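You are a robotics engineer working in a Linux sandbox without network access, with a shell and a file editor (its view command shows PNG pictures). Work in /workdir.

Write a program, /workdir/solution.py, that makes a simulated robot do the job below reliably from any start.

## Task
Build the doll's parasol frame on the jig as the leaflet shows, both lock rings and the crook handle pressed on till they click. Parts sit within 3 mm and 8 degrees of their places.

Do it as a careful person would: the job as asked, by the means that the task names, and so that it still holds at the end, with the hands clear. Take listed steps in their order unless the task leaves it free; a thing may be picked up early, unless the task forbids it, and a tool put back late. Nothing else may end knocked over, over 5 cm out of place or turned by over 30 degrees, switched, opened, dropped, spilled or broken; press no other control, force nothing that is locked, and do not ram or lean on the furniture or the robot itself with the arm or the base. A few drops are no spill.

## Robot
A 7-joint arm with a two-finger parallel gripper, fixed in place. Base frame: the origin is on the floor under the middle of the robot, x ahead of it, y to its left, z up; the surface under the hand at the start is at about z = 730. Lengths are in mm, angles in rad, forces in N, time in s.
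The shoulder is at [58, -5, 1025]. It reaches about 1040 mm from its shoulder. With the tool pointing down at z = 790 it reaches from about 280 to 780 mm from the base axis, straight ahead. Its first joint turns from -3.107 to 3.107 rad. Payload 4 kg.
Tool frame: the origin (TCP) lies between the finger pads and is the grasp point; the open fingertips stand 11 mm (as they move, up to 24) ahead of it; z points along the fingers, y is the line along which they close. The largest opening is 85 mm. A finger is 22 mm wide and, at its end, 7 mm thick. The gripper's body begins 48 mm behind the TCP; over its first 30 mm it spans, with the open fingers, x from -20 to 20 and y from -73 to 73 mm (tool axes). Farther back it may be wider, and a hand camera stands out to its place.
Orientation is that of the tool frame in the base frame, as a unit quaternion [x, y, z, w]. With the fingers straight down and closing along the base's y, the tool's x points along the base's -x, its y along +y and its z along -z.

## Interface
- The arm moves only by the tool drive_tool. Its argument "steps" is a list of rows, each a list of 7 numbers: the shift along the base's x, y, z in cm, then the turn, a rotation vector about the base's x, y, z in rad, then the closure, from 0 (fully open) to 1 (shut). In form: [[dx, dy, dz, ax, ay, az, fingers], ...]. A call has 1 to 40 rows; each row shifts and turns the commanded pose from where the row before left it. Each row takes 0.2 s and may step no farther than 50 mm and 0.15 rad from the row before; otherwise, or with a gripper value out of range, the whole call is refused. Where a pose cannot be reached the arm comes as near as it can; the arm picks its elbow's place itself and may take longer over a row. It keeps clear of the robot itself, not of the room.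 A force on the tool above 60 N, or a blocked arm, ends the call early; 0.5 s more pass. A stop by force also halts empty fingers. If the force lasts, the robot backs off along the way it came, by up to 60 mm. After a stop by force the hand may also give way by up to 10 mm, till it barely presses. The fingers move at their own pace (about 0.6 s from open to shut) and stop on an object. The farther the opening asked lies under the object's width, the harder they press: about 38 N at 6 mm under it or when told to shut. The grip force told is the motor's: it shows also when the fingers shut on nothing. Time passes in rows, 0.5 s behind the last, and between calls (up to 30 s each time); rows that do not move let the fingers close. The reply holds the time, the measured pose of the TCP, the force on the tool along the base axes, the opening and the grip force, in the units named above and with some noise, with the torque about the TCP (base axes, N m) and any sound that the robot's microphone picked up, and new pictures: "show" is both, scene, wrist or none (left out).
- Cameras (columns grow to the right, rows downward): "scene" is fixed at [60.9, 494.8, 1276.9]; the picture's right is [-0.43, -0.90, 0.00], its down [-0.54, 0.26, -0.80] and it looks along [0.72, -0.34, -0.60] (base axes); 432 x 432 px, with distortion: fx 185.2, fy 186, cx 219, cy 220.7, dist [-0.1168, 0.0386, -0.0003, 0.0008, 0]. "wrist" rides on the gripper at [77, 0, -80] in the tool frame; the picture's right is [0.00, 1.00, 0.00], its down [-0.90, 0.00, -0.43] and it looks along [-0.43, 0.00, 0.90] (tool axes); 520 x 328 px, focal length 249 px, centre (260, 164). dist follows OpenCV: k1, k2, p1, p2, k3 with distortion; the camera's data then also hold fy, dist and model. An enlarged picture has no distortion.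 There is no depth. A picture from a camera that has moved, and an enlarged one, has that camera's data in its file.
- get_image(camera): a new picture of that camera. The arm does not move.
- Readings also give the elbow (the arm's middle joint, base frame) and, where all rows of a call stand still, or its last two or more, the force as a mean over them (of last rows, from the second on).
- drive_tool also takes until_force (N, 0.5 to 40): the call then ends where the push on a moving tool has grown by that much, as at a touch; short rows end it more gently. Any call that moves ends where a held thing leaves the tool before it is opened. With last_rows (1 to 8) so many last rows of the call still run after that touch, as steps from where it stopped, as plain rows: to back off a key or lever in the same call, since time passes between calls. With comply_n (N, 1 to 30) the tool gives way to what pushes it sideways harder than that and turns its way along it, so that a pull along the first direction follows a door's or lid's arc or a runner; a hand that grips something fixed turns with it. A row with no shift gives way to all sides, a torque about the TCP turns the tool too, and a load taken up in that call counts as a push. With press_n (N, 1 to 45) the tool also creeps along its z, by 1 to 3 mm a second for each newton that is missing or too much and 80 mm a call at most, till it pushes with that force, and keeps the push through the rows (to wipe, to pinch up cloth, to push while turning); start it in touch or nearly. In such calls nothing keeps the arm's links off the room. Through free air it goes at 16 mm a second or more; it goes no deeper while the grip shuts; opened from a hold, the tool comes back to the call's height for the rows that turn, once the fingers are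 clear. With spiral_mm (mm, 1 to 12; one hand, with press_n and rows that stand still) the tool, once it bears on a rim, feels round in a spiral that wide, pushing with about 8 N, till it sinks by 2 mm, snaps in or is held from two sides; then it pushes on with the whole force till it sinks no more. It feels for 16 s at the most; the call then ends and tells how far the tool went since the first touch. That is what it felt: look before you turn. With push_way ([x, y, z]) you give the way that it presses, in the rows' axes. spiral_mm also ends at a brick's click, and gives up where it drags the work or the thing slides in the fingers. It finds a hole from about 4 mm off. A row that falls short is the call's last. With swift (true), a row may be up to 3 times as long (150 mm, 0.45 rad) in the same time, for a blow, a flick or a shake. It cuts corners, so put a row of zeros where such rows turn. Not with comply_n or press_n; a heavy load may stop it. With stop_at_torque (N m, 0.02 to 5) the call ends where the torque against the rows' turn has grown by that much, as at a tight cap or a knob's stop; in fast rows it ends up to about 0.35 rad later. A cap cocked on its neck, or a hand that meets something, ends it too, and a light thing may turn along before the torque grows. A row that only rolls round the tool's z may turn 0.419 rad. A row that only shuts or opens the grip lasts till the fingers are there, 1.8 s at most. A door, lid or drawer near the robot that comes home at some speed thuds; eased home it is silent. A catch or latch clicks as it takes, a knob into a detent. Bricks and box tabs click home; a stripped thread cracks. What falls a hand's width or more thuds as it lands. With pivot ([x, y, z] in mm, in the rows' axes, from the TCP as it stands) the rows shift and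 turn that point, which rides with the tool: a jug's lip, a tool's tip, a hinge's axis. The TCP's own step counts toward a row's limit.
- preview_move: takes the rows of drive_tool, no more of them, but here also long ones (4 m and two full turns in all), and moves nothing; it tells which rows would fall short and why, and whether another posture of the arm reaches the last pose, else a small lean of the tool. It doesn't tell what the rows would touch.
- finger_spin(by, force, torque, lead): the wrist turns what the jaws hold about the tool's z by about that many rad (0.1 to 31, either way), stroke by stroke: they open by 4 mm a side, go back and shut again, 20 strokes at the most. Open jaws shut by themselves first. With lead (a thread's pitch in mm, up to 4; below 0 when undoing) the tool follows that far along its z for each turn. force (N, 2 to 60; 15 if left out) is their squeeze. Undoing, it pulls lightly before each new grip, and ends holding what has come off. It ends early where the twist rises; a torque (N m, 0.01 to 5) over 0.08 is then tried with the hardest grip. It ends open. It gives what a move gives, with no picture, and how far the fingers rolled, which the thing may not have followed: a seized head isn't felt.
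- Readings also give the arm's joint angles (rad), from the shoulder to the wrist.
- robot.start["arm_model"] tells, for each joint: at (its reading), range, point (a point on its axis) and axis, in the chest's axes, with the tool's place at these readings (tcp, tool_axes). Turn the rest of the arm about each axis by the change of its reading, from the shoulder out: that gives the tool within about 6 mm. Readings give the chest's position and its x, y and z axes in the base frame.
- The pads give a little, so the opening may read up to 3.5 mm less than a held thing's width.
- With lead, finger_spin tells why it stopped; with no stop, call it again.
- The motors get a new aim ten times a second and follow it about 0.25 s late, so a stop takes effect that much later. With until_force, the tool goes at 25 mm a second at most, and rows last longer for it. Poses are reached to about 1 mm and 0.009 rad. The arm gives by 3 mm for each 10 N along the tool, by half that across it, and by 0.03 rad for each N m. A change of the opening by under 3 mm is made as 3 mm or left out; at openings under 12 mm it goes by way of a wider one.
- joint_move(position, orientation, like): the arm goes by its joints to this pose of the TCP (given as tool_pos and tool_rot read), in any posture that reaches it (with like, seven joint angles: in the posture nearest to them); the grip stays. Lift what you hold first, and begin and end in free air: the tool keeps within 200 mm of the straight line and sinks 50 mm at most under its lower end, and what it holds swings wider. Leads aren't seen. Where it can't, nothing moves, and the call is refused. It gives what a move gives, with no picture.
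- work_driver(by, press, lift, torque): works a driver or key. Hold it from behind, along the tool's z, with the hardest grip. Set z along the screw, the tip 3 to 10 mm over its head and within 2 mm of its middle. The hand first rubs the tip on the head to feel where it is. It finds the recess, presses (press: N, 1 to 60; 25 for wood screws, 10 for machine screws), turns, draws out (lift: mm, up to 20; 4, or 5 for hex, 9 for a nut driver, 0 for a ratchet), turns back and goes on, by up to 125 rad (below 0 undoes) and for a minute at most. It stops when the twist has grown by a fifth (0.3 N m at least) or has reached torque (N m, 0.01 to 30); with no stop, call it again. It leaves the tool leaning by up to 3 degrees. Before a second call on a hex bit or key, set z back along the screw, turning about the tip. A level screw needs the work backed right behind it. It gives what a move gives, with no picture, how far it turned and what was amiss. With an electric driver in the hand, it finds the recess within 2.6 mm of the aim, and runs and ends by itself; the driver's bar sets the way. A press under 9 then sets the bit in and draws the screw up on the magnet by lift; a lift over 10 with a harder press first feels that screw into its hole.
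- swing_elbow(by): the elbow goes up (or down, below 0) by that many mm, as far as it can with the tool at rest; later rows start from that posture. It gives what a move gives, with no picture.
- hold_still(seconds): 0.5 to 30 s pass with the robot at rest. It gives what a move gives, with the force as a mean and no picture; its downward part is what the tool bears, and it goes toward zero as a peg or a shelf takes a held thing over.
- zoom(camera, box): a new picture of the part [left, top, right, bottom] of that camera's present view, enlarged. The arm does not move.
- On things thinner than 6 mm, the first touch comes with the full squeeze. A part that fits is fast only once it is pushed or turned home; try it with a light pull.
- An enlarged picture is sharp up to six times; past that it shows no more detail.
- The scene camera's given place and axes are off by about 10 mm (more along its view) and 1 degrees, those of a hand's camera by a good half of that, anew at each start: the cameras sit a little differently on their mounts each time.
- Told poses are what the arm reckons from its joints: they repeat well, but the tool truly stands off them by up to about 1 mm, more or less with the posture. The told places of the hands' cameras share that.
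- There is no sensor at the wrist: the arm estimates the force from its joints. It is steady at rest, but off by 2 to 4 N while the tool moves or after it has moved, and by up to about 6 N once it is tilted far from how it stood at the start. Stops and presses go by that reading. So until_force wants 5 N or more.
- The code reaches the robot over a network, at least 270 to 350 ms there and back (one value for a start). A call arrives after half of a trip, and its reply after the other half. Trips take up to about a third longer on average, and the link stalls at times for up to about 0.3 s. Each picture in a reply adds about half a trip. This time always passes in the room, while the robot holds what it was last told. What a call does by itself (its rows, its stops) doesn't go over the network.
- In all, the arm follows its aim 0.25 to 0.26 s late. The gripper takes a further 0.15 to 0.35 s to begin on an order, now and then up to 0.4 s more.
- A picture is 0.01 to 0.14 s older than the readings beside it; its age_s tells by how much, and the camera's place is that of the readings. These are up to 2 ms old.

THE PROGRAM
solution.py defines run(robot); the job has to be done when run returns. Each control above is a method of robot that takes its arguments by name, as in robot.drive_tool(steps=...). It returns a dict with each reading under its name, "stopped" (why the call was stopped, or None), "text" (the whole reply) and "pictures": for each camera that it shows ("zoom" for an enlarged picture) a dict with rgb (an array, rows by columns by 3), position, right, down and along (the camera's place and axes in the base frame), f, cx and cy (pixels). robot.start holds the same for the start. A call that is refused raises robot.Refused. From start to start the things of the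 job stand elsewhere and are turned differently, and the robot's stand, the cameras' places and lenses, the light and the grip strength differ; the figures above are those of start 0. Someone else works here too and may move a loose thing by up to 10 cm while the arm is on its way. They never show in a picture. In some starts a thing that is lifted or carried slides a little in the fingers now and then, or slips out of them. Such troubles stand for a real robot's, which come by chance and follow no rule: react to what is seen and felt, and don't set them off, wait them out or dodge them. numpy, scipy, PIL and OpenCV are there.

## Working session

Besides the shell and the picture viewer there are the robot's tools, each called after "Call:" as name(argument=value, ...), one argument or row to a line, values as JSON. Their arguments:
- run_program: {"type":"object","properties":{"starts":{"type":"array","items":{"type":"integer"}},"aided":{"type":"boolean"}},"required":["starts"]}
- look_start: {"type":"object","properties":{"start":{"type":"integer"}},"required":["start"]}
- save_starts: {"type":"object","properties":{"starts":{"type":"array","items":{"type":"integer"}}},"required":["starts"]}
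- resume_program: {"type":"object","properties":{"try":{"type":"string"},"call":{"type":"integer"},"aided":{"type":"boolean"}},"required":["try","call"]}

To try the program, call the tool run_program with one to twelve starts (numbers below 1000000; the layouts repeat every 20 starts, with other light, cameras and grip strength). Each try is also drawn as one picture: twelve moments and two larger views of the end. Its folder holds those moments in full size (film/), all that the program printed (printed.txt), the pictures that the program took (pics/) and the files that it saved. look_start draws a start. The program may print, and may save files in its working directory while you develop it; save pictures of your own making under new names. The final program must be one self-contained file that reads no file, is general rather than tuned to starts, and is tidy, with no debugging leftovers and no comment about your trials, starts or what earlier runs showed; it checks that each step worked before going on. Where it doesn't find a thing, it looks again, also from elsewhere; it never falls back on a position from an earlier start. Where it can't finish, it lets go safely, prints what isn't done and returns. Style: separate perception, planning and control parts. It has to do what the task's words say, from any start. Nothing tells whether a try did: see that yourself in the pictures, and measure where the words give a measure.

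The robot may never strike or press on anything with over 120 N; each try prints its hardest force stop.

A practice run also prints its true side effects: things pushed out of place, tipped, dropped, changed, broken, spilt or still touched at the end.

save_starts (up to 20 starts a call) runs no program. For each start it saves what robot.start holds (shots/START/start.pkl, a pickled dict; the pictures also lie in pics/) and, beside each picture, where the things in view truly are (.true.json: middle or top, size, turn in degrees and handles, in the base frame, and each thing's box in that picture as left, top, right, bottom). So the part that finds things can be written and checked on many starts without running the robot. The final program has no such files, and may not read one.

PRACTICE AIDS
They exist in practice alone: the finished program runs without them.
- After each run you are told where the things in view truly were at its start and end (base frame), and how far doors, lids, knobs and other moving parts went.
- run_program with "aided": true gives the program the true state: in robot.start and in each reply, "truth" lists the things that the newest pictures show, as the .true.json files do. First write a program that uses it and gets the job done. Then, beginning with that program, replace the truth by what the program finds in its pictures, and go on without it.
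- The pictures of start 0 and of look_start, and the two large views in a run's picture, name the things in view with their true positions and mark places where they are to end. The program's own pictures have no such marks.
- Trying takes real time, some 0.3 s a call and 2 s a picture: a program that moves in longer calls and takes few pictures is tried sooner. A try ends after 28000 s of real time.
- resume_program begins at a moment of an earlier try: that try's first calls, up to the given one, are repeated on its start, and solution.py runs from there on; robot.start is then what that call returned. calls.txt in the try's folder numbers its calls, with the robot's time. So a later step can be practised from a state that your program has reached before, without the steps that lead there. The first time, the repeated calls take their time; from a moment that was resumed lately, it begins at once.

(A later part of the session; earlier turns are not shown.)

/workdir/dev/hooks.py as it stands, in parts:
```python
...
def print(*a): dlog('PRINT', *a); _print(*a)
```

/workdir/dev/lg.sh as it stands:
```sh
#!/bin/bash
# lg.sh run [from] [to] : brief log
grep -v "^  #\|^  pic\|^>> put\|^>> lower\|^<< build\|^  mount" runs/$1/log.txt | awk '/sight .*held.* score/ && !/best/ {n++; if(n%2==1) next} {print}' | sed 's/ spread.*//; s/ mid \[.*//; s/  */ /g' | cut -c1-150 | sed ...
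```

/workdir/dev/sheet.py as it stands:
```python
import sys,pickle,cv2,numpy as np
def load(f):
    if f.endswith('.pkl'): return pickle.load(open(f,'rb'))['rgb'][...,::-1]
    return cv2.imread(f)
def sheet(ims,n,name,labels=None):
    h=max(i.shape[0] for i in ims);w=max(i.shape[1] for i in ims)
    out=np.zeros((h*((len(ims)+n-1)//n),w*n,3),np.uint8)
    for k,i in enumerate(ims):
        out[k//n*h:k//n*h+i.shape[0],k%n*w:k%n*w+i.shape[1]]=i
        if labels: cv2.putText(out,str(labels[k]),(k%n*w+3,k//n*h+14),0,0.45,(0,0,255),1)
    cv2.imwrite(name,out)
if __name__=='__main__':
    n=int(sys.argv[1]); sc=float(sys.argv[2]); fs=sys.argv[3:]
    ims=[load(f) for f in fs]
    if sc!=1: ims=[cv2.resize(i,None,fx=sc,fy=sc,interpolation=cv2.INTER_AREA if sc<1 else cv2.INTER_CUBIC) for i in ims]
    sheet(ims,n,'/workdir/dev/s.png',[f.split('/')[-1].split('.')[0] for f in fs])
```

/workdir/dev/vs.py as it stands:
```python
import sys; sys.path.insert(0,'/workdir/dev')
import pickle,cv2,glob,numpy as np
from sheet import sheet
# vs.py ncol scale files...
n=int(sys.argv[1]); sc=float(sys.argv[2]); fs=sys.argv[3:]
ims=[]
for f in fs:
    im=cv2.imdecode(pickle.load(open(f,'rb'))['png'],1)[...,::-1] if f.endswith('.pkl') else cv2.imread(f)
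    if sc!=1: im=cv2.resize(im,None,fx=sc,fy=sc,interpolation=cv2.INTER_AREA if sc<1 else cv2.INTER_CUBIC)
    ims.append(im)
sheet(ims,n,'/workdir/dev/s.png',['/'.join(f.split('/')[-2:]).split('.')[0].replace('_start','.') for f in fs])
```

View /workdir/runs/019_start7/film.png

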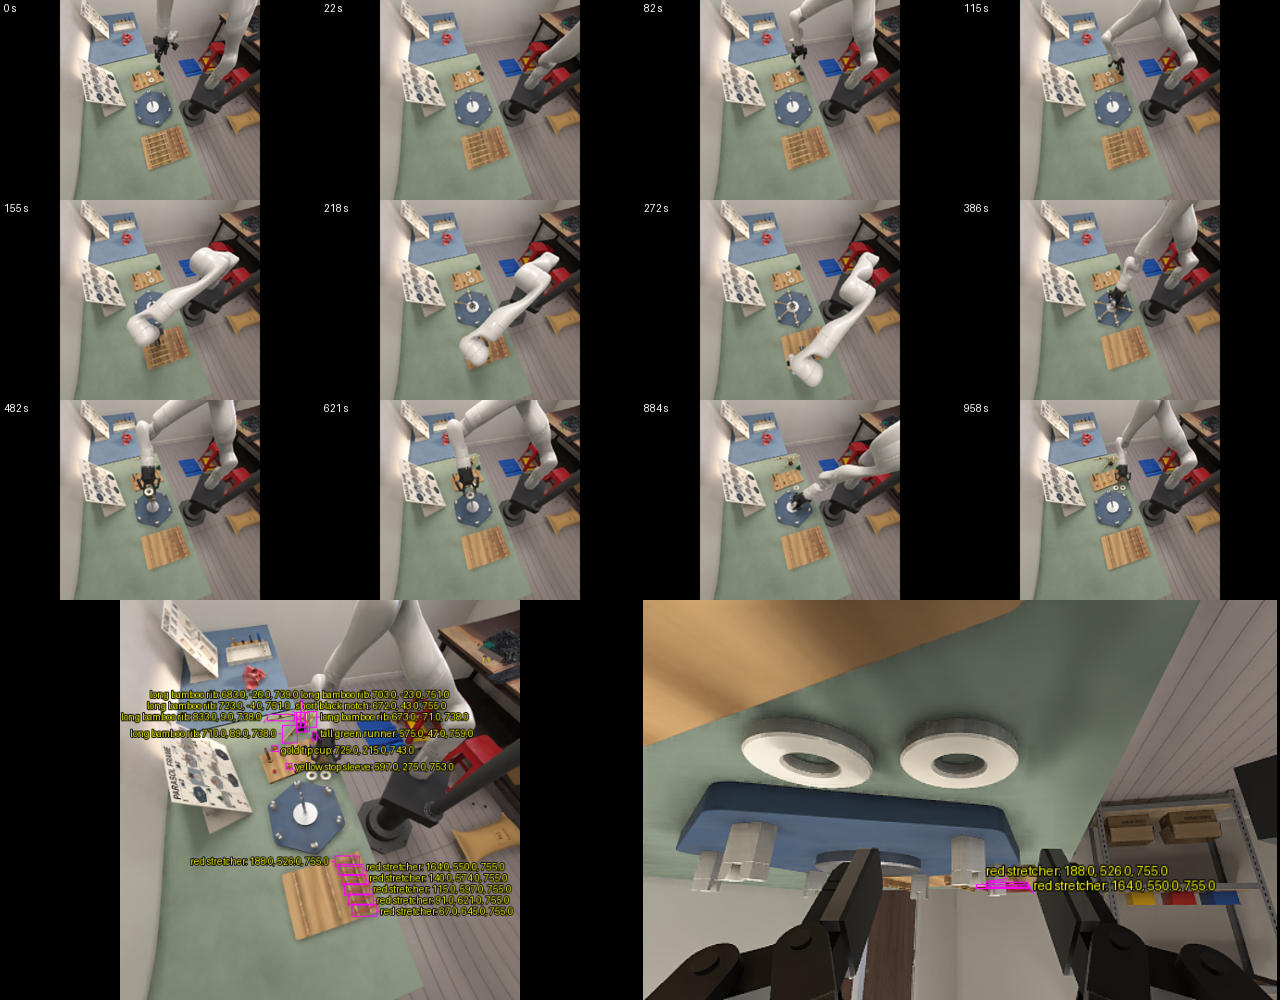

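```bash
cd /workdir && sed -n '/========== 7/,$p' runs/019_start7/log.txt | sed 's/ spread.*//; s/  */ /g; s/; the commanded.*//' | cut -c1-190 | head -70
```

```text
>> build ========== 7 lock ring
>> take lock ring at [554.97 219.33 752. ] tilt 0 w 50 lean 38 cost 2.1 waycost 0.4
 #153 355.9s drive_tool8 pos [551. 216.2 810.3] F [-0.7 0.3 0. ] w 62.3 
 pic44 #154 zoom 4.2 view-aim [-0.2 -0.25 0.26] view-pose [-0.47 -0.44 0.64] q [ 0.57 0.7 0.41 2.18 -2.2 0.58 -0.69]
fit53 take lockring score 0.70 d [ 0.68 -0.32 0.22 -0.05 0.12 -0. ]
 #155 357.9s drive_tool2 pos [550.9 216.5 810.5] F [-0.4 0.8 0.4] w 62.3 
 #156 360.6s drive_tool9 {'until_force': 8.0} pos [550.6 216.2 773. ] F [-0.1 -0.5 0.5] w 62.3 
 #157 362.5s drive_tool1 pos [550.6 216.1 772.9] F [ 0.5 -0.9 0.7] w 50.0 
 #158 364.6s drive_tool6 pos [550.2 216. 811.2] F [-0.1 0.1 -1.4] w 50.0 
>> put 
 #159 373.7s drive_tool22 pos [410.2 433.9 962.2] F [0. 1. 0.1] w 50.0 
 pic45 #160 zoom 4.3 view-aim [0.12 0.23 1.13] view-pose [-0.44 0.38 0.6 ] q [ 0.8 0.38 0.14 1.92 -1.02 0.5 -1.68]
fit54 sight best lockring(held) score 0.59 ev 8.9 d [-0.21 -0.12 -0.65 0.05 0.12 -0. ] mid [11.19 0.12 23.4 ] tilt 142 | 0.59/8.9/142 0.59/8.9/142 0.24/-0.2/136 0.59/8.9/142 0.59/8.9/142
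fit55 sight lockring(held) score 0.59 d [-0.15 -0.11 -0.63 0.05 0.1 -0. ]
fit56 sight lockring(held) score 0.59 d [-0.05 -0. -0.01 -0. 0.02 0. ]
fit56 sight jig score 0.54 d [-1.16 0.07 -0.44 0. 0. 0. ]
>> lower 
 #161 376.7s drive_tool2 pos [409.7 435.6 962.3] F [0.2 0.3 0.1] w 50.0 
 #162 385.9s drive_tool39 {'until_force': 8.0} pos [409.3 435.2 805. ] F [0.1 0.4 1.6] w 50.0 stopped in row 39: the force on the tool changed by as much as was asked
<< lower ended 1.6 []
>> press 
 #163 389.2s drive_tool12 {'until_force': 27} pos [409.6 435.5 800.6] F [-4.4 -5.6 25.4] w 50.0 heard: snap
 #164 390.7s drive_tool3 pos [409.6 435.7 800.6] F [-2. -2.6 21.6] w 50.0 
<< press ended 1.0 ['heard: snap']
 #165 392.0s drive_tool2 pos [409.6 435.7 800.6] F [-2.1 -2.5 21.5] w 50.0 
 #166 394.1s drive_tool1 pos [410.7 436. 800.6] F [-0.3 -0.8 0.3] w 61.9 
 #167 396.0s drive_tool5 pos [408.5 434. 826.2] F [-0.8 0.6 -0.3] w 61.9 
!! put: the arm stopped on its way: fell short
!! build: the arm stopped on its way: fell short
PRINT Setback: the arm stopped on its way: fell short
>> recover 
 #168 397.9s drive_tool5 pos [408.8 433.8 856.4] F [-0.1 0.1 -0.2] w 61.9 
>> build ========== 7 lock ring
>> take lock ring at [411.05 439.25 782.5 ] tilt 0 w 50 lean 44 cost 2.5 waycost 0.3
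 #169 405.4s drive_tool8 pos [415.4 432.2 841.2] F [0. 0.2 1.1] w 61.9 
 pic46 #170 zoom 4.4 view-aim [-0.57 -0.67 0.6 ] view-pose [-1.04 -0.4 -0.01] q [ 0.45 0.85 -0.06 1.58 -0.92 0.98 -0.9 ]
fit57 take lockring score 0.61 d [-0.32 -0.58 0.11 -0.07 -0.03 0. ]
 #171 407.4s drive_tool2 pos [413.7 433.5 840.3] F [ 1.4 -0.3 0.4] w 61.9 
 #172 410.1s drive_tool9 {'until_force': 8.0} pos [414. 433.5 802.9] F [ 0.7 -0.1 1.5] w 61.9 
 #173 412.3s drive_tool1 pos [414.8 433. 803.5] F [ 1.1 -0.1 2.5] w 49.7 
 #174 414.4s drive_tool6 pos [414.6 432.5 841.2] F [ 1.3 -0.5 -0.5] w 49.7 
>> put 
 #175 416.6s drive_tool5 pos [415.1 433.1 961. ] F [ 0.6 0.7 -2. ] w 49.7 
 pic47 #176 zoom 4.4 view-aim [-0.29 0.04 -0.13] view-pose [-0.46 -0.59 -0.04] q [ 0.47 0.67 -0.03 1.48 -0.82 1.18 -1.14]
fit58 sight best lockring(held) score 0.60 ev 9.0 d [ 0.1 -0.03 -1.03 0.6 0.01 -0. ] mid [11.9 0.03 23.42] tilt 136 | 0.60/9.0/136 0.60/8.9/136 0.23/-0.5/127 0.60/9.0/136 0.60/8.9/136
fit59 sight lockring(held) score 0.60 d [ 0.12 -0.04 -1.02 0.59 0.01 0. ]
fit60 sight lockring(held) score 0.60 d [-0.02 0.01 -0.01 0.02 0. 0. ]
fit60 sight jig score 0.33 d [ 0.2 1.03 -0.15 0. 0. 0. ]
>> lower 
 #177 419.4s drive_tool2 pos [416.2 433.7 961.2] F [ 0.3 0. -0.6] w 49.7 
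 #178 421.9s drive_tool38 {'until_force': 8.0} pos [415.4 433.1 935.3] F [-0.6 -2.3 1. ] w 49.7 stopped in row 8: the force on the tool changed by as much as was asked
<< lower ended 131.8 []
 #179 423.7s drive_tool5 pos [416.4 434.1 962. ] F [-0.1 -0.1 -0.8] w 49.7 
 #180 425.2s drive_tool2 pos [416.7 433.9 961.8] F [-1.8 -0.1 -0.6] w 49.7 
 pic48 #181 zoom 4.4 view-aim [-0.43 0.08 -0.14] view-pose [-0.52 -0.27 0.16] q [ 0.47 0.68 -0.04 1.46 -0.82 1.19 -1.16]
fit61 sight best lockring(held) score 0.61 ev 9.2 d [-0.04 -0.02 -0.01 -0.01 0.01 0. ] mid [11.88 0.05 23.46] tilt 136 | 0.61/9.1/136 0.61/9.1/136 0.13/-2.6/127 0.61/9.1/136 0.61/9.2/136
fit62 sight lockring(held) score 0.61 d [-0.03 -0.02 -0.01 -0.02 0.02 0. ]
fit63 sight lockring(held) score 0.61 d [ 0. -0. -0. 0. -0. 0.]
fit63 sight jig score 0.35 d [-0.15 2.46 0.67 0. 0. 0. ]
>> lower 
 #182 428.1s drive_tool2 pos [416.6 434.3 961. ] F [-2.7 -1.2 -0.8] w 49.7 
 #183 430.4s drive_tool38 {'until_force': 8.0} pos [416.6 434.2 938.2] F [-2.1 -1.5 0.2] w 49.7 stopped in row 7: the force on the tool changed by as much as was asked
<< lower ended 133.9 []
 #184 432.1s drive_tool4 pos [416.5 434.4 960.8] F [-2.3 -2.6 -2.4] w 49.7 
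 #185 433.6s drive_tool2 pos [416.5 434. 961.3] F [-1.6 0. -1.2] w 49.7 
 pic49 #186 zoom 4.4 view-aim [-0.47 0.18 -0.58] view-pose [-0.36 -0.32 0.24] q [ 0.46 0.67 -0.04 1.47 -0.82 1.18 -1.15]
fit64 sight best lockring(held) score 0.61 ev 9.1 d [ 0.04 -0. 0.01 -0.01 0.01 -0. ] mid [11.9 0.05 23.42] tilt 136 | 0.60/9.1/136 0.60/9.0/136 0.21/-1.0/131 0.61/9.1/136 0.60/9.0/136
fit65 sight lockring(held) score 0.60 d [ 0.04 0. 0.01 -0. 0.01 0. ]
fit66 sight lockring(held) score 0.60 d [ 0. 0. 0. -0. 0. 0.]
fit66 sight jig score 0.09 d [-0.34 0.47 0.34 0. 0. 0. ]
```

```bash
cd /workdir && dev/lg.sh 019_start3 | sed -n '/========== 3/,$p' | head -90
```

```text
>> build ========== 3 rib
>> take rib at [200.54 732.61 759.98] tilt 0 w 5 lean 0 cost 0.0 waycost 2.8
fit55 take rib score 0.85 d [ 0.77 0.17 -0.15 -0.31 0.05 0.02]
fit56 sight best rib(held) score 0.82 ev 7.1 d [ 3.27 0.05 1.54 0.16 -0.19 -0.13]
fit58 sight rib(held) score 0.81 d [ 0.03 -0. 0.08 0.07 0.03 -0. ]
fit58 sight jig score 0.72 d [ 0.04 -0.76 0.18 0. 0. 0. ]
fit59 sight best rib(held) score 0.84 ev 7.5 d [ 1.64 0.05 1.38 -0.09 -0.95 0.05]
fit61 sight rib(held) score 0.83 d [-0. 0.02 0.02 -0.02 -0. -0.01]
fit61 sight jig score 0.71 d [-0.15 -0.6 0.17 0. 0. 0. ]
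<< lower ended 7.9 []
fit62 sight best rib(held) score 0.84 ev 7.4 d [ 1.7 -0.01 2.18 -0.03 0.2 0.08]
fit64 sight rib(held) score 0.82 d [ 0.04 -0.01 0.17 -0.01 0.16 0. ]
fit64 sight jig score 0.70 d [-0.12 -0.71 0.17 0. 0. 0. ]
<< lower ended 1.5 []
fit65 check_place rib score 0.85 d [-1.71 0.57 0.15 -0.24 -0.13 -0.12]
>> build ========== 4 rib
>> take rib at [172.68 752.11 759.98] tilt 0 w 5 lean -12 cost 0.0 waycost 0.5
fit66 take rib score 0.90 d [ 1.08 0.14 -0.22 -0.27 0.02 0.02]
>> set_down 
!! set_down: the arm stopped on its way: stopped in row 4: the held thing left the tool; the commanded pose is now the measured one
!! build: the arm stopped on its way: stopped in row 4: the held thing left the tool; the commanded pose is now the measured one
PRINT Setback: the arm stopped on its way: stopped in row 4: the held thing left the tool; the commanded pose is now the measured one
>> recover 
>> overview 
>> identify rib [295. 770. 748.]
fit67 locate best rib score 0.54 ev 5.8 d [ 8.62 2.57 8.16 -119.82 -0.25 -0.22]
>> build ========== 4 rib
!! build: the rib lies where it can't be gripped
PRINT Setback: the rib lies where it can't be gripped
>> recover 
>> overview 
>> identify rib [300. 755. 748.]
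fit68 locate best rib score 0.56 ev 6.1 d [152.41 -1.02 0.86 0.13 -62.37 168.79]
>> build ========== 4 rib
!! build: the rib lies where it can't be gripped
PRINT Setback: the rib lies where it can't be gripped
>> recover 
>> overview 
>> identify rib [300. 750. 748.]
fit69 locate best rib score 0.54 ev 5.6 d [ 1.79 -1.1 1.26 38.48 -0.04 0.23]
>> build ========== 4 rib
!! build: the rib lies where it can't be gripped
PRINT Setback: the rib lies where it can't be gripped
>> recover 
>> overview 
>> identify rib [305. 760. 748.]
fit70 locate best rib score 0.55 ev 5.8 d [ 2.52 0.37 8.55 109. 0.57 0.14]
>> build ========== 4 rib
!! build: the rib lies where it can't be gripped
PRINT Setback: the rib lies where it can't be gripped
>> recover 
>> overview 
>> identify rib [305. 760. 748.]
fit71 locate best rib score 0.56 ev 6.0 d [ -6.84 -3.32 8.25 125.37 0.59 0.13]
>> build ========== 4 rib
!! build: the rib lies where it can't be gripped
PRINT Setback: the rib lies where it can't be gripped
PRINT Stopped: the rib lies where it can't be gripped
PRINT Not done: rib, rib, rib, lock ring, sleeve, runner, stretcher, stretcher, stretcher, stretcher, stretcher, stretcher, lock ring, tip cup, collar
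```

```bash
cd /workdir && dev/lg.sh 019_start3 | sed -n '/========== 1 /,/========== 3/p' | grep -v "sight rib\|sight jig" | head -60; grep "^  #" runs/019_start3/log.txt | awk '{for(i=1;i<=NF;i++) if($i=="w") print $(i+1)}' | tr '\n' ' '
```

```text
>> build ========== 1 rib
>> take rib at [256.24 693.61 759.98] tilt 0 w 5 lean 0 cost 0.0 waycost 0.8
fit22 take rib score 0.86 d [ 0.9 -0.03 -0.2 -0.46 0.07 -0.02]
fit23 sight best rib(held) score 0.88 ev 8.0 d [ 3.81 0.1 4.16 -0.19 -0.53 -0.1 ]
fit26 sight best rib(held) score 0.86 ev 7.9 d [-0.01 -0.01 -0.25 -0.03 -0.14 0. ]
<< lower ended 5.1 []
fit29 sight best rib(held) score 0.86 ev 8.0 d [ 0.05 -0.01 0.15 0.03 0.16 0.01]
<< lower ended 3.6 []
fit32 sight best rib(held) score 0.87 ev 8.0 d [ 0.01 -0. -0.18 0.04 -0.01 -0. ]
<< lower ended 4.6 []
>> set_down 
fit35 sight best rib(held) score 0.82 ev 7.9 d [-1.63 0.05 1.3 -0.36 2.21 -0.18]
<< lower ended 3.8 []
!! put: the rib wouldn't go into its place
!! build: the rib wouldn't go into its place
PRINT Setback: the rib wouldn't go into its place
>> recover 
>> build ========== 1 rib
>> take rib at [256.24 693.61 759.98] tilt 0 w 5 lean 0 cost 0.0 waycost 0.6
fit38 take rib score 0.85 d [-1.83 0.49 0.02 -0.35 -0.18 0.03]
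fit39 sight best rib(held) score 0.87 ev 8.0 d [ 2.98 0.17 3.7 -0.15 -0.11 -0.12]
<< lower ended 0.9 []
fit42 check_place rib score 0.90 d [-0.81 -0.87 1.43 -0.11 0.35 0.05]
>> build ========== 2 rib
>> take rib at [228.39 713.11 759.98] tilt 0 w 5 lean 0 cost 0.0 waycost 1.2
fit43 take rib score 0.81 d [ 0.8 -0.07 -0.24 -0.49 0.19 0.02]
fit44 sight best rib(held) score 0.90 ev 8.4 d [ 3.79 -0.06 6.32 -0.15 5.73 -0.01]
>> set_down 
fit47 sight best rib(held) score 0.80 ev 7.5 d [-0.59 0.11 4.32 -0.48 3.69 -0.15]
<< lower ended 5.7 []
!! put: the rib wouldn't go into its place
!! build: the rib wouldn't go into its place
PRINT Setback: the rib wouldn't go into its place
>> recover 
>> build ========== 2 rib
>> take rib at [256.24 693.61 759.98] tilt 0 w 5 lean 0 cost 0.0 waycost 0.7
fit50 take rib score 0.83 d [-3.22 0.32 0.06 -0.31 -0.19 -0.04]
fit51 sight best rib(held) score 0.80 ev 7.0 d [ 3.76 0.15 2.19 -0.09 -0.38 -0.15]
<< lower ended 1.0 []
fit54 check_place rib score 0.90 d [-1.33 -0.42 1.25 -0.46 0.19 -0.17]
>> build ========== 3 rib
85.1 85.1 85.1 85.1 85.1 85.1 85.1 85.1 85.1 85.1 85.1 85.1 85.1 85.1 85.1 85.1 85.1 85.1 85.1 33.1 33.1 33.1 20.9 20.9 20.9 20.9 20.9 20.9 20.9 20.9 20.9 20.9 20.9 20.9 32.8 32.8 16.7 16.7 16.7 4.9 4.9 4.9 4.9 4.9 4.9 4.9 4.9 4.9 4.9 4.9 4.9 4.9 4.9 4.9 4.9 4.9 4.9 4.9 16.7 16.7 16.7 16.7 16.7 16.7 4.9 4.9 4.9 4.9 4.9 4.9 16.7 16.7 16.7 16.7 16.7 4.9 4.9 4.9 4.9 4.9 4.9 4.9 16.7 16.7 16.7 16.7 16.7 16.7 4.9 4.9 4.9 4.9 4.9 4.9 16.7 16.7 16.7 16.7 16.7 4.9 4.9 4.9 4.9 4.9 4.9 4.9 4.9 4.9 4.9 4.9 16.7 16.7 16.7 16.7 16.7 4.9 4.9 0.0 0.0 85.1 85.1 85.1 85.1 85.1 85.1 85.1 85.1 85.1 85.1 85.1 85.1 85.1 85.1 85.1 85.1 85.1 85.1 85.1 85.1 85.1 85.1 85.1 85.1 85.1 85.1 85.1 85.1 85.1 85.1 85.1 85.1 85.1 85.1 85.1 85.1 85.1 85.1 85.1 85.1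 85.1 85.1 85.1 85.1 
```

```bash
cd /workdir
ls runs/019_start3/f067* ; python3 dev/vs.py 3 1 runs/019_start0/v040.pkl runs/019_start0/v044.pkl runs/019_start0/v045.pkl runs/019_start10/v043.pkl runs/019_start10/v044.pkl runs/019_start3/f067a*  runs/019_start3/f067b* runs/019_start3/f023* runs/019_start3/f024*
```

```text
runs/019_start3/f067a_locate_rib.jpg
runs/019_start3/f067b_locate_rib.jpg
```

View /workdir/dev/s.png

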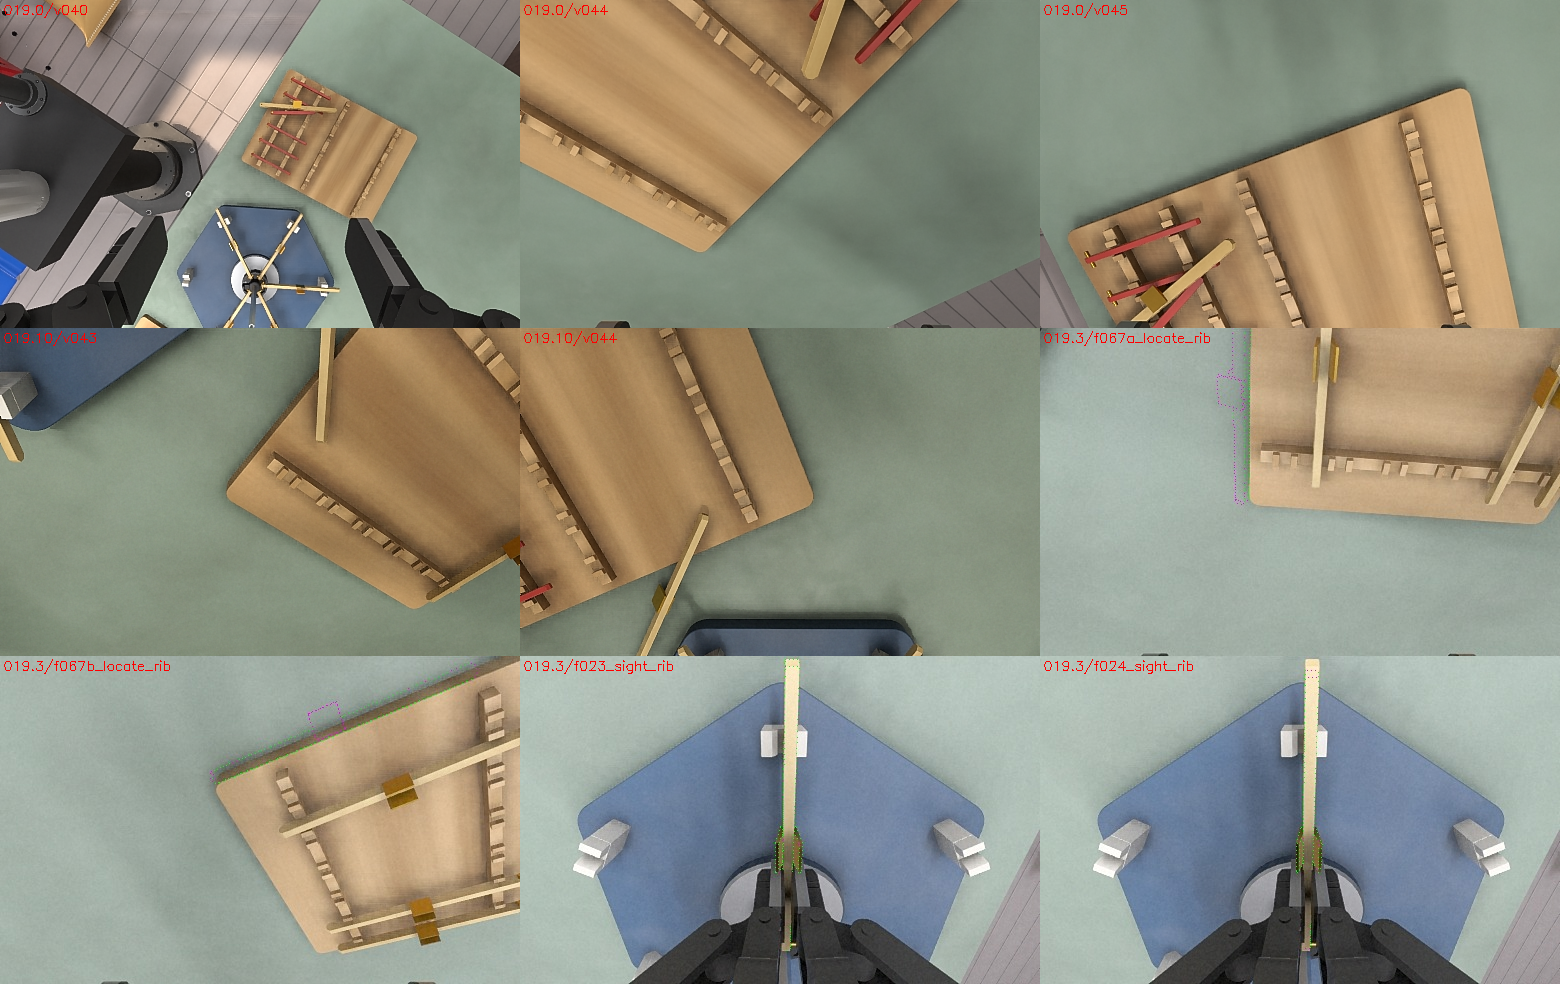

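```bash
cd /workdir && python3 - <<'E'
import json
for s in range(20):
    d=json.load(open('shots/%d/pics/000_wrist.json'%s)); e=json.load(open('shots/%d/pics/000_scene.json'%s))
    print(s,{k:d[k] for k in d if k not in('position','right','down','along','age_s')},e.get('model'),e['position'])
E
grep -n "mount\|calibrate" runs/019_start*/log.txt | cut -c1-230; sed -n '/========== 1 /,/set_down/p' runs/019_start3/log.txt | grep -v "^  #" | cut -c1-220 | head -24
```

```text
0 {'f': 249.1, 'cx': 260.0, 'cy': 164.0} radial [60.9, 494.8, 1276.9]
1 {'f': 249.1, 'cx': 260.0, 'cy': 164.0} radial [402.8, -487.8, 1437.6]
2 {'f': 249.1, 'cx': 260.0, 'cy': 164.0} radial [56.5, 642.5, 1434.6]
3 {'f': 249.1, 'cx': 260.0, 'cy': 164.0} radial [56.4, 502.7, 1272.7]
4 {'f': 249.1, 'cx': 260.0, 'cy': 164.0} radial [56.2, 499.8, 1432.2]
5 {'f': 249.1, 'cx': 260.0, 'cy': 164.0} radial [227.1, 641.2, 1276.0]
6 {'f': 249.1, 'cx': 260.0, 'cy': 164.0} radial [226.8, -490.2, 1276.6]
7 {'f': 249.1, 'cx': 260.0, 'cy': 164.0} radial [222.9, 644.6, 1432.2]
8 {'f': 249.1, 'cx': 260.0, 'cy': 164.0} radial [226.8, 644.0, 1434.0]
9 {'f': 249.1, 'cx': 260.0, 'cy': 164.0} radial [54.0, -639.3, 1436.2]
10 {'f': 249.1, 'cx': 260.0, 'cy': 164.0} radial [228.7, 495.1, 1274.7]
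11 {'f': 249.1, 'cx': 260.0, 'cy': 164.0} radial [396.7, -636.1, 1281.1]
12 {'f': 249.1, 'cx': 260.0, 'cy': 164.0} radial [51.8, 499.3, 1431.0]
13 {'f': 249.1, 'cx': 260.0, 'cy': 164.0} radial [398.3, -489.1, 1275.7]
14 {'f': 249.1, 'cx': 260.0, 'cy': 164.0} radial [57.1, 494.7, 1433.7]
15 {'f': 249.1, 'cx': 260.0, 'cy': 164.0} radial [400.3, -635.2, 1283.2]
16 {'f': 249.1, 'cx': 260.0, 'cy': 164.0} radial [397.8, -636.8, 1439.0]
17 {'f': 249.1, 'cx': 260.0, 'cy': 164.0} radial [397.3, 643.6, 1271.4]
18 {'f': 249.1, 'cx': 260.0, 'cy': 164.0} radial [228.8, -638.6, 1281.4]
19 {'f': 249.1, 'cx': 260.0, 'cy': 164.0} radial [222.2, -639.9, 1435.0]
runs/019_start0/log.txt:17:>> calibrate 
runs/019_start0/log.txt:18:fit1 calibrate jig score 0.82 d [-2.67 -1.19  0.    0.    0.   -0.28] spread [1.17 3.08 0.   0.   0.   0.34]
runs/019_start0/log.txt:19:  mount [ 2.88  0.07 -1.43 -0.15 -0.46 -0.23] wobble [-0.01 -0.02 -0.07  0.04  0.04 -0.04 -0.03  0.01  0.12 -0.01 -0.07 -0.01  0.03  0.04 -0.02  0.    0.    0.    0.    0.    0.  ]
runs/019_start0/log.txt:29:fit2 calibrate jig score 0.79 d [0.87 2.75 0.   0.   0.   0.51] spread [0.25 0.24 0.   0.   0.   0.31]
runs/019_start0/log.txt:30:  mount [ 1.98 -1.51 -1.58  0.08 -0.29 -0.65] wobble [-0.04 -0.08 -0.01  0.04 -0.02  0.17  0.01 -0.04 -0.08 -0.01  0.13 -0.08]
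runs/019_start10/log.txt:17:>> calibrate 
runs/019_start10/log.txt:18:fit1 calibrate jig score 0.79 d [-0.86  1.86  0.    0.    0.    2.09] spread [1.   3.21 0.   0.   0.   0.34]
runs/019_start10/log.txt:19:  mount [-2.07  0.13  0.85  0.05  0.01  0.28] wobble [ 0.03 -0.04 -0.   -0.02  0.01 -0.08  0.02  0.01  0.12 -0.13  0.01 -0.01  0.09  0.02 -0.01  0.    0.    0.    0.    0.    0.  ]
runs/019_start10/log.txt:28:fit2 calibrate jig score 0.77 d [0.5  5.02 0.   0.   0.   0.32] spread [0.25 0.24 0.   0.   0.   0.31]
runs/019_start10/log.txt:29:  mount [-3.1  -3.98  0.69  0.2  -0.13 -0.18] wobble [-0.04  0.01 -0.02  0.06 -0.12  0.01 -0.13  0.07  0.02  0.1   0.02 -0.01]
runs/019_start3/log.txt:16:>> calibrate 
runs/019_start3/log.txt:17:fit1 calibrate jig score 0.77 d [ 4.4   5.28  0.    0.    0.   -2.82] spread [2.13 2.78 0.   0.   0.   0.33]
runs/019_start3/log.txt:18:  mount [ -5.14  -1.54 -15.34  -0.04   0.37   0.23] wobble [ 0.    0.    0.    0.   -0.04  0.07 -0.07  0.12 -0.13  0.03 -0.13 -0.11  0.    0.04  0.08  0.    0.    0.    0.    0.    0.  ]
runs/019_start3/log.txt:27:fit2 calibrate jig score 0.74 d [-1.23  3.48  0.    0.    0.    0.19] spread [0.24 0.24 0.   0.   0.   0.22]
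runs/019_start3/log.txt:28:  mount [ -4.58  -5.29 -17.43  -0.12   0.29  -0.04] wobble [-0.01  0.14 -0.12  0.08  0.09  0.09  0.08 -0.17 -0.09 -0.14 -0.08  0.11]
runs/019_start7/log.txt:16:>> calibrate 
runs/019_start7/log.txt:17:fit1 calibrate jig score 0.71 d [ 2.37  3.15  0.    0.    0.   -0.04] spread [1.91 2.9  0.   0.   0.   0.33]
runs/019_start7/log.txt:18:  mount [-0.93  3.08  4.38  0.54  0.45 -0.2 ] wobble [ 0.    0.    0.    0.    0.    0.   -0.02 -0.12 -0.    0.02  0.16 -0.03 -0.1   0.05 -0.05  0.1  -0.08  0.11  0.    0.    0.  ]
runs/019_start7/log.txt:27:fit2 calibrate jig score 0.68 d [-0.25  0.68  0.    0.    0.   -0.18] spread [0.24 0.24 0.   0.   0.   0.21]
runs/019_start7/log.txt:28:  mount [-0.33  0.55  2.7   0.29  0.22 -0.03] wobble [-0.16  0.13 -0.19  0.13  0.21  0.06  0.09 -0.1  -0.03 -0.06 -0.27  0.16]
>> build ========== 1 rib
>> take rib at [256.24 693.61 759.98] tilt 0 w 5 lean 0 cost 0.0 waycost 0.8
  pic25 #62 zoom 1.5 view-aim [-2.63 -1.71 -4.13] view-pose [-1.81 -2.61 -4.1 ] q [ 1.26  1.2  -0.17  0.56  0.17  1.38 -0.4 ]
fit22 take rib score 0.86 d [ 0.9  -0.03 -0.2  -0.46  0.07 -0.02] spread [0.41 0.09 0.43 0.35 0.42 0.06]
>> put 
  pic26 #68 zoom 1.0 view-aim [-2.92  0.7  -4.01] view-pose [-1.91  0.69 -3.29] q [ 0.95  0.83  0.16  1.4  -0.15  0.94 -1.54]
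fit23 sight best rib(held) score 0.88 ev 8.0 d [ 3.81  0.1   4.16 -0.19 -0.53 -0.1 ] mid [-46.19  -0.1   12.63] tilt 179 | 0.85/7.4/180 0.88/8.0/179 0.75/6.0/177 0.85/7.3/177 0.86/7.6/180
fit24 sight rib(held) score 0.82 d [ 0.82 -0.08  0.02  0.   -0.37 -0.09] spread [0.38 0.13 0.44 0.29 0.45 0.07]
fit25 sight rib(held) score 0.86 d [-0.04  0.    0.19 -0.03  0.04  0.  ] spread [0.12 0.13 0.38 0.28 0.33 0.07]
fit25 sight jig score 0.81 d [0.04 0.34 0.08 0.   0.   0.  ] spread [0.07 0.08 0.12 0.   0.   0.  ]
  pic27 #70 zoom 1.0 view-aim [-3.13 -0.1  -4.07] view-pose [-1.83  0.38 -3.26] q [ 0.95  0.83  0.15  1.41 -0.16  0.92 -1.54]
fit26 sight best rib(held) score 0.86 ev 7.9 d [-0.01 -0.01 -0.25 -0.03 -0.14  0.  ] mid [-46.25  -0.1   12.7 ] tilt 179 | 0.85/7.9/180 0.83/7.7/178 0.85/7.5/180 0.86/7.9/179 0.82/7.5/179
fit27 sight rib(held) score 0.86 d [ 0.01  0.   -0.01 -0.01  0.08 -0.  ] spread [0.12 0.13 0.35 0.28 0.32 0.07]
fit28 sight rib(held) score 0.86 d [-0.    0.    0.13 -0.02  0.07 -0.  ] spread [0.12 0.13 0.38 0.28 0.33 0.07]
fit28 sight jig score 0.81 d [0.15 0.24 0.2  0.   0.   0.  ] spread [0.07 0.08 0.12 0.   0.   0.  ]
>> lower 
<< lower ended 5.1 []
  pic28 #75 zoom 1.0 view-aim [-2.79  0.5  -3.67] view-pose [-1.83  0.7  -3.77] q [ 0.96  0.83  0.16  1.4  -0.15  0.92 -1.55]
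fit29 sight best rib(held) score 0.86 ev 8.0 d [ 0.05 -0.01  0.15  0.03  0.16  0.01] mid [-46.18  -0.1   12.16] tilt 180 | 0.86/8.0/180 0.82/7.5/180 0.86/7.6/179 0.87/7.9/179 0.81/7.4/179
fit30 sight rib(held) score 0.86 d [ 0.03 -0.02 -0.01 -0.01 -0.04  0.01] spread [0.13 0.13 0.4  0.28 0.38 0.07]
fit31 sight rib(held) score 0.86 d [ 0.   -0.   -0.01 -0.02  0.    0.  ] spread [0.14 0.12 0.4  0.28 0.38 0.07]
fit31 sight jig score 0.81 d [-0.01  0.36  0.08  0.    0.    0.  ] spread [0.07 0.08 0.12 0.   0.   0.  ]
>> lower 
<< lower ended 3.6 []
```

```bash
cd /workdir && wc -l src/*.py dev/*.py && cat build.sh
```

```text
   278 src/00_geometry.py
   322 src/10_models.py
   203 src/20_fitting.py
   160 src/30_finding.py
   262 src/40_motion.py
   140 src/45_handling.py
   110 src/50_arm.py
   154 src/55_scout.py
   268 src/60_job.py
    47 dev/base.py
     9 dev/c1.py
    38 dev/devlib.py
    34 dev/dims.py
    21 dev/e1.py
    25 dev/explore.py
    24 dev/f1.py
    35 dev/f2.py
    21 dev/f3.py
    13 dev/f4.py
    21 dev/hand.py
    87 dev/hooks.py
    12 dev/look.py
    25 dev/m1.py
    20 dev/m10.py
    17 dev/m11.py
    13 dev/m12.py
    24 dev/m13.py
    52 dev/m14.py
    21 dev/m15.py
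    17 dev/m16.py
    14 dev/m2.py
    29 dev/m3.py
    24 dev/m4.py
    37 dev/m5.py
    14 dev/m6.py
    30 dev/m7.py
    15 dev/m8.py
    18 dev/m9.py
    23 dev/overview.py
    15 dev/p1.py
    20 dev/r1.py
    24 dev/resume.py
    12 dev/run10.py
    16 dev/sheet.py
    10 dev/survey0.py
    19 dev/t1.py
    19 dev/t2.py
    10 dev/t3.py
    11 dev/vs.py
  2833 total
#!/bin/bash
# build.sh [extra dev files]  -> solution.py
cd /workdir; cat src/*.py "$@" > solution.py; python3 -c "import ast;ast.parse(open('solution.py').read())" && wc -l solution.py
```

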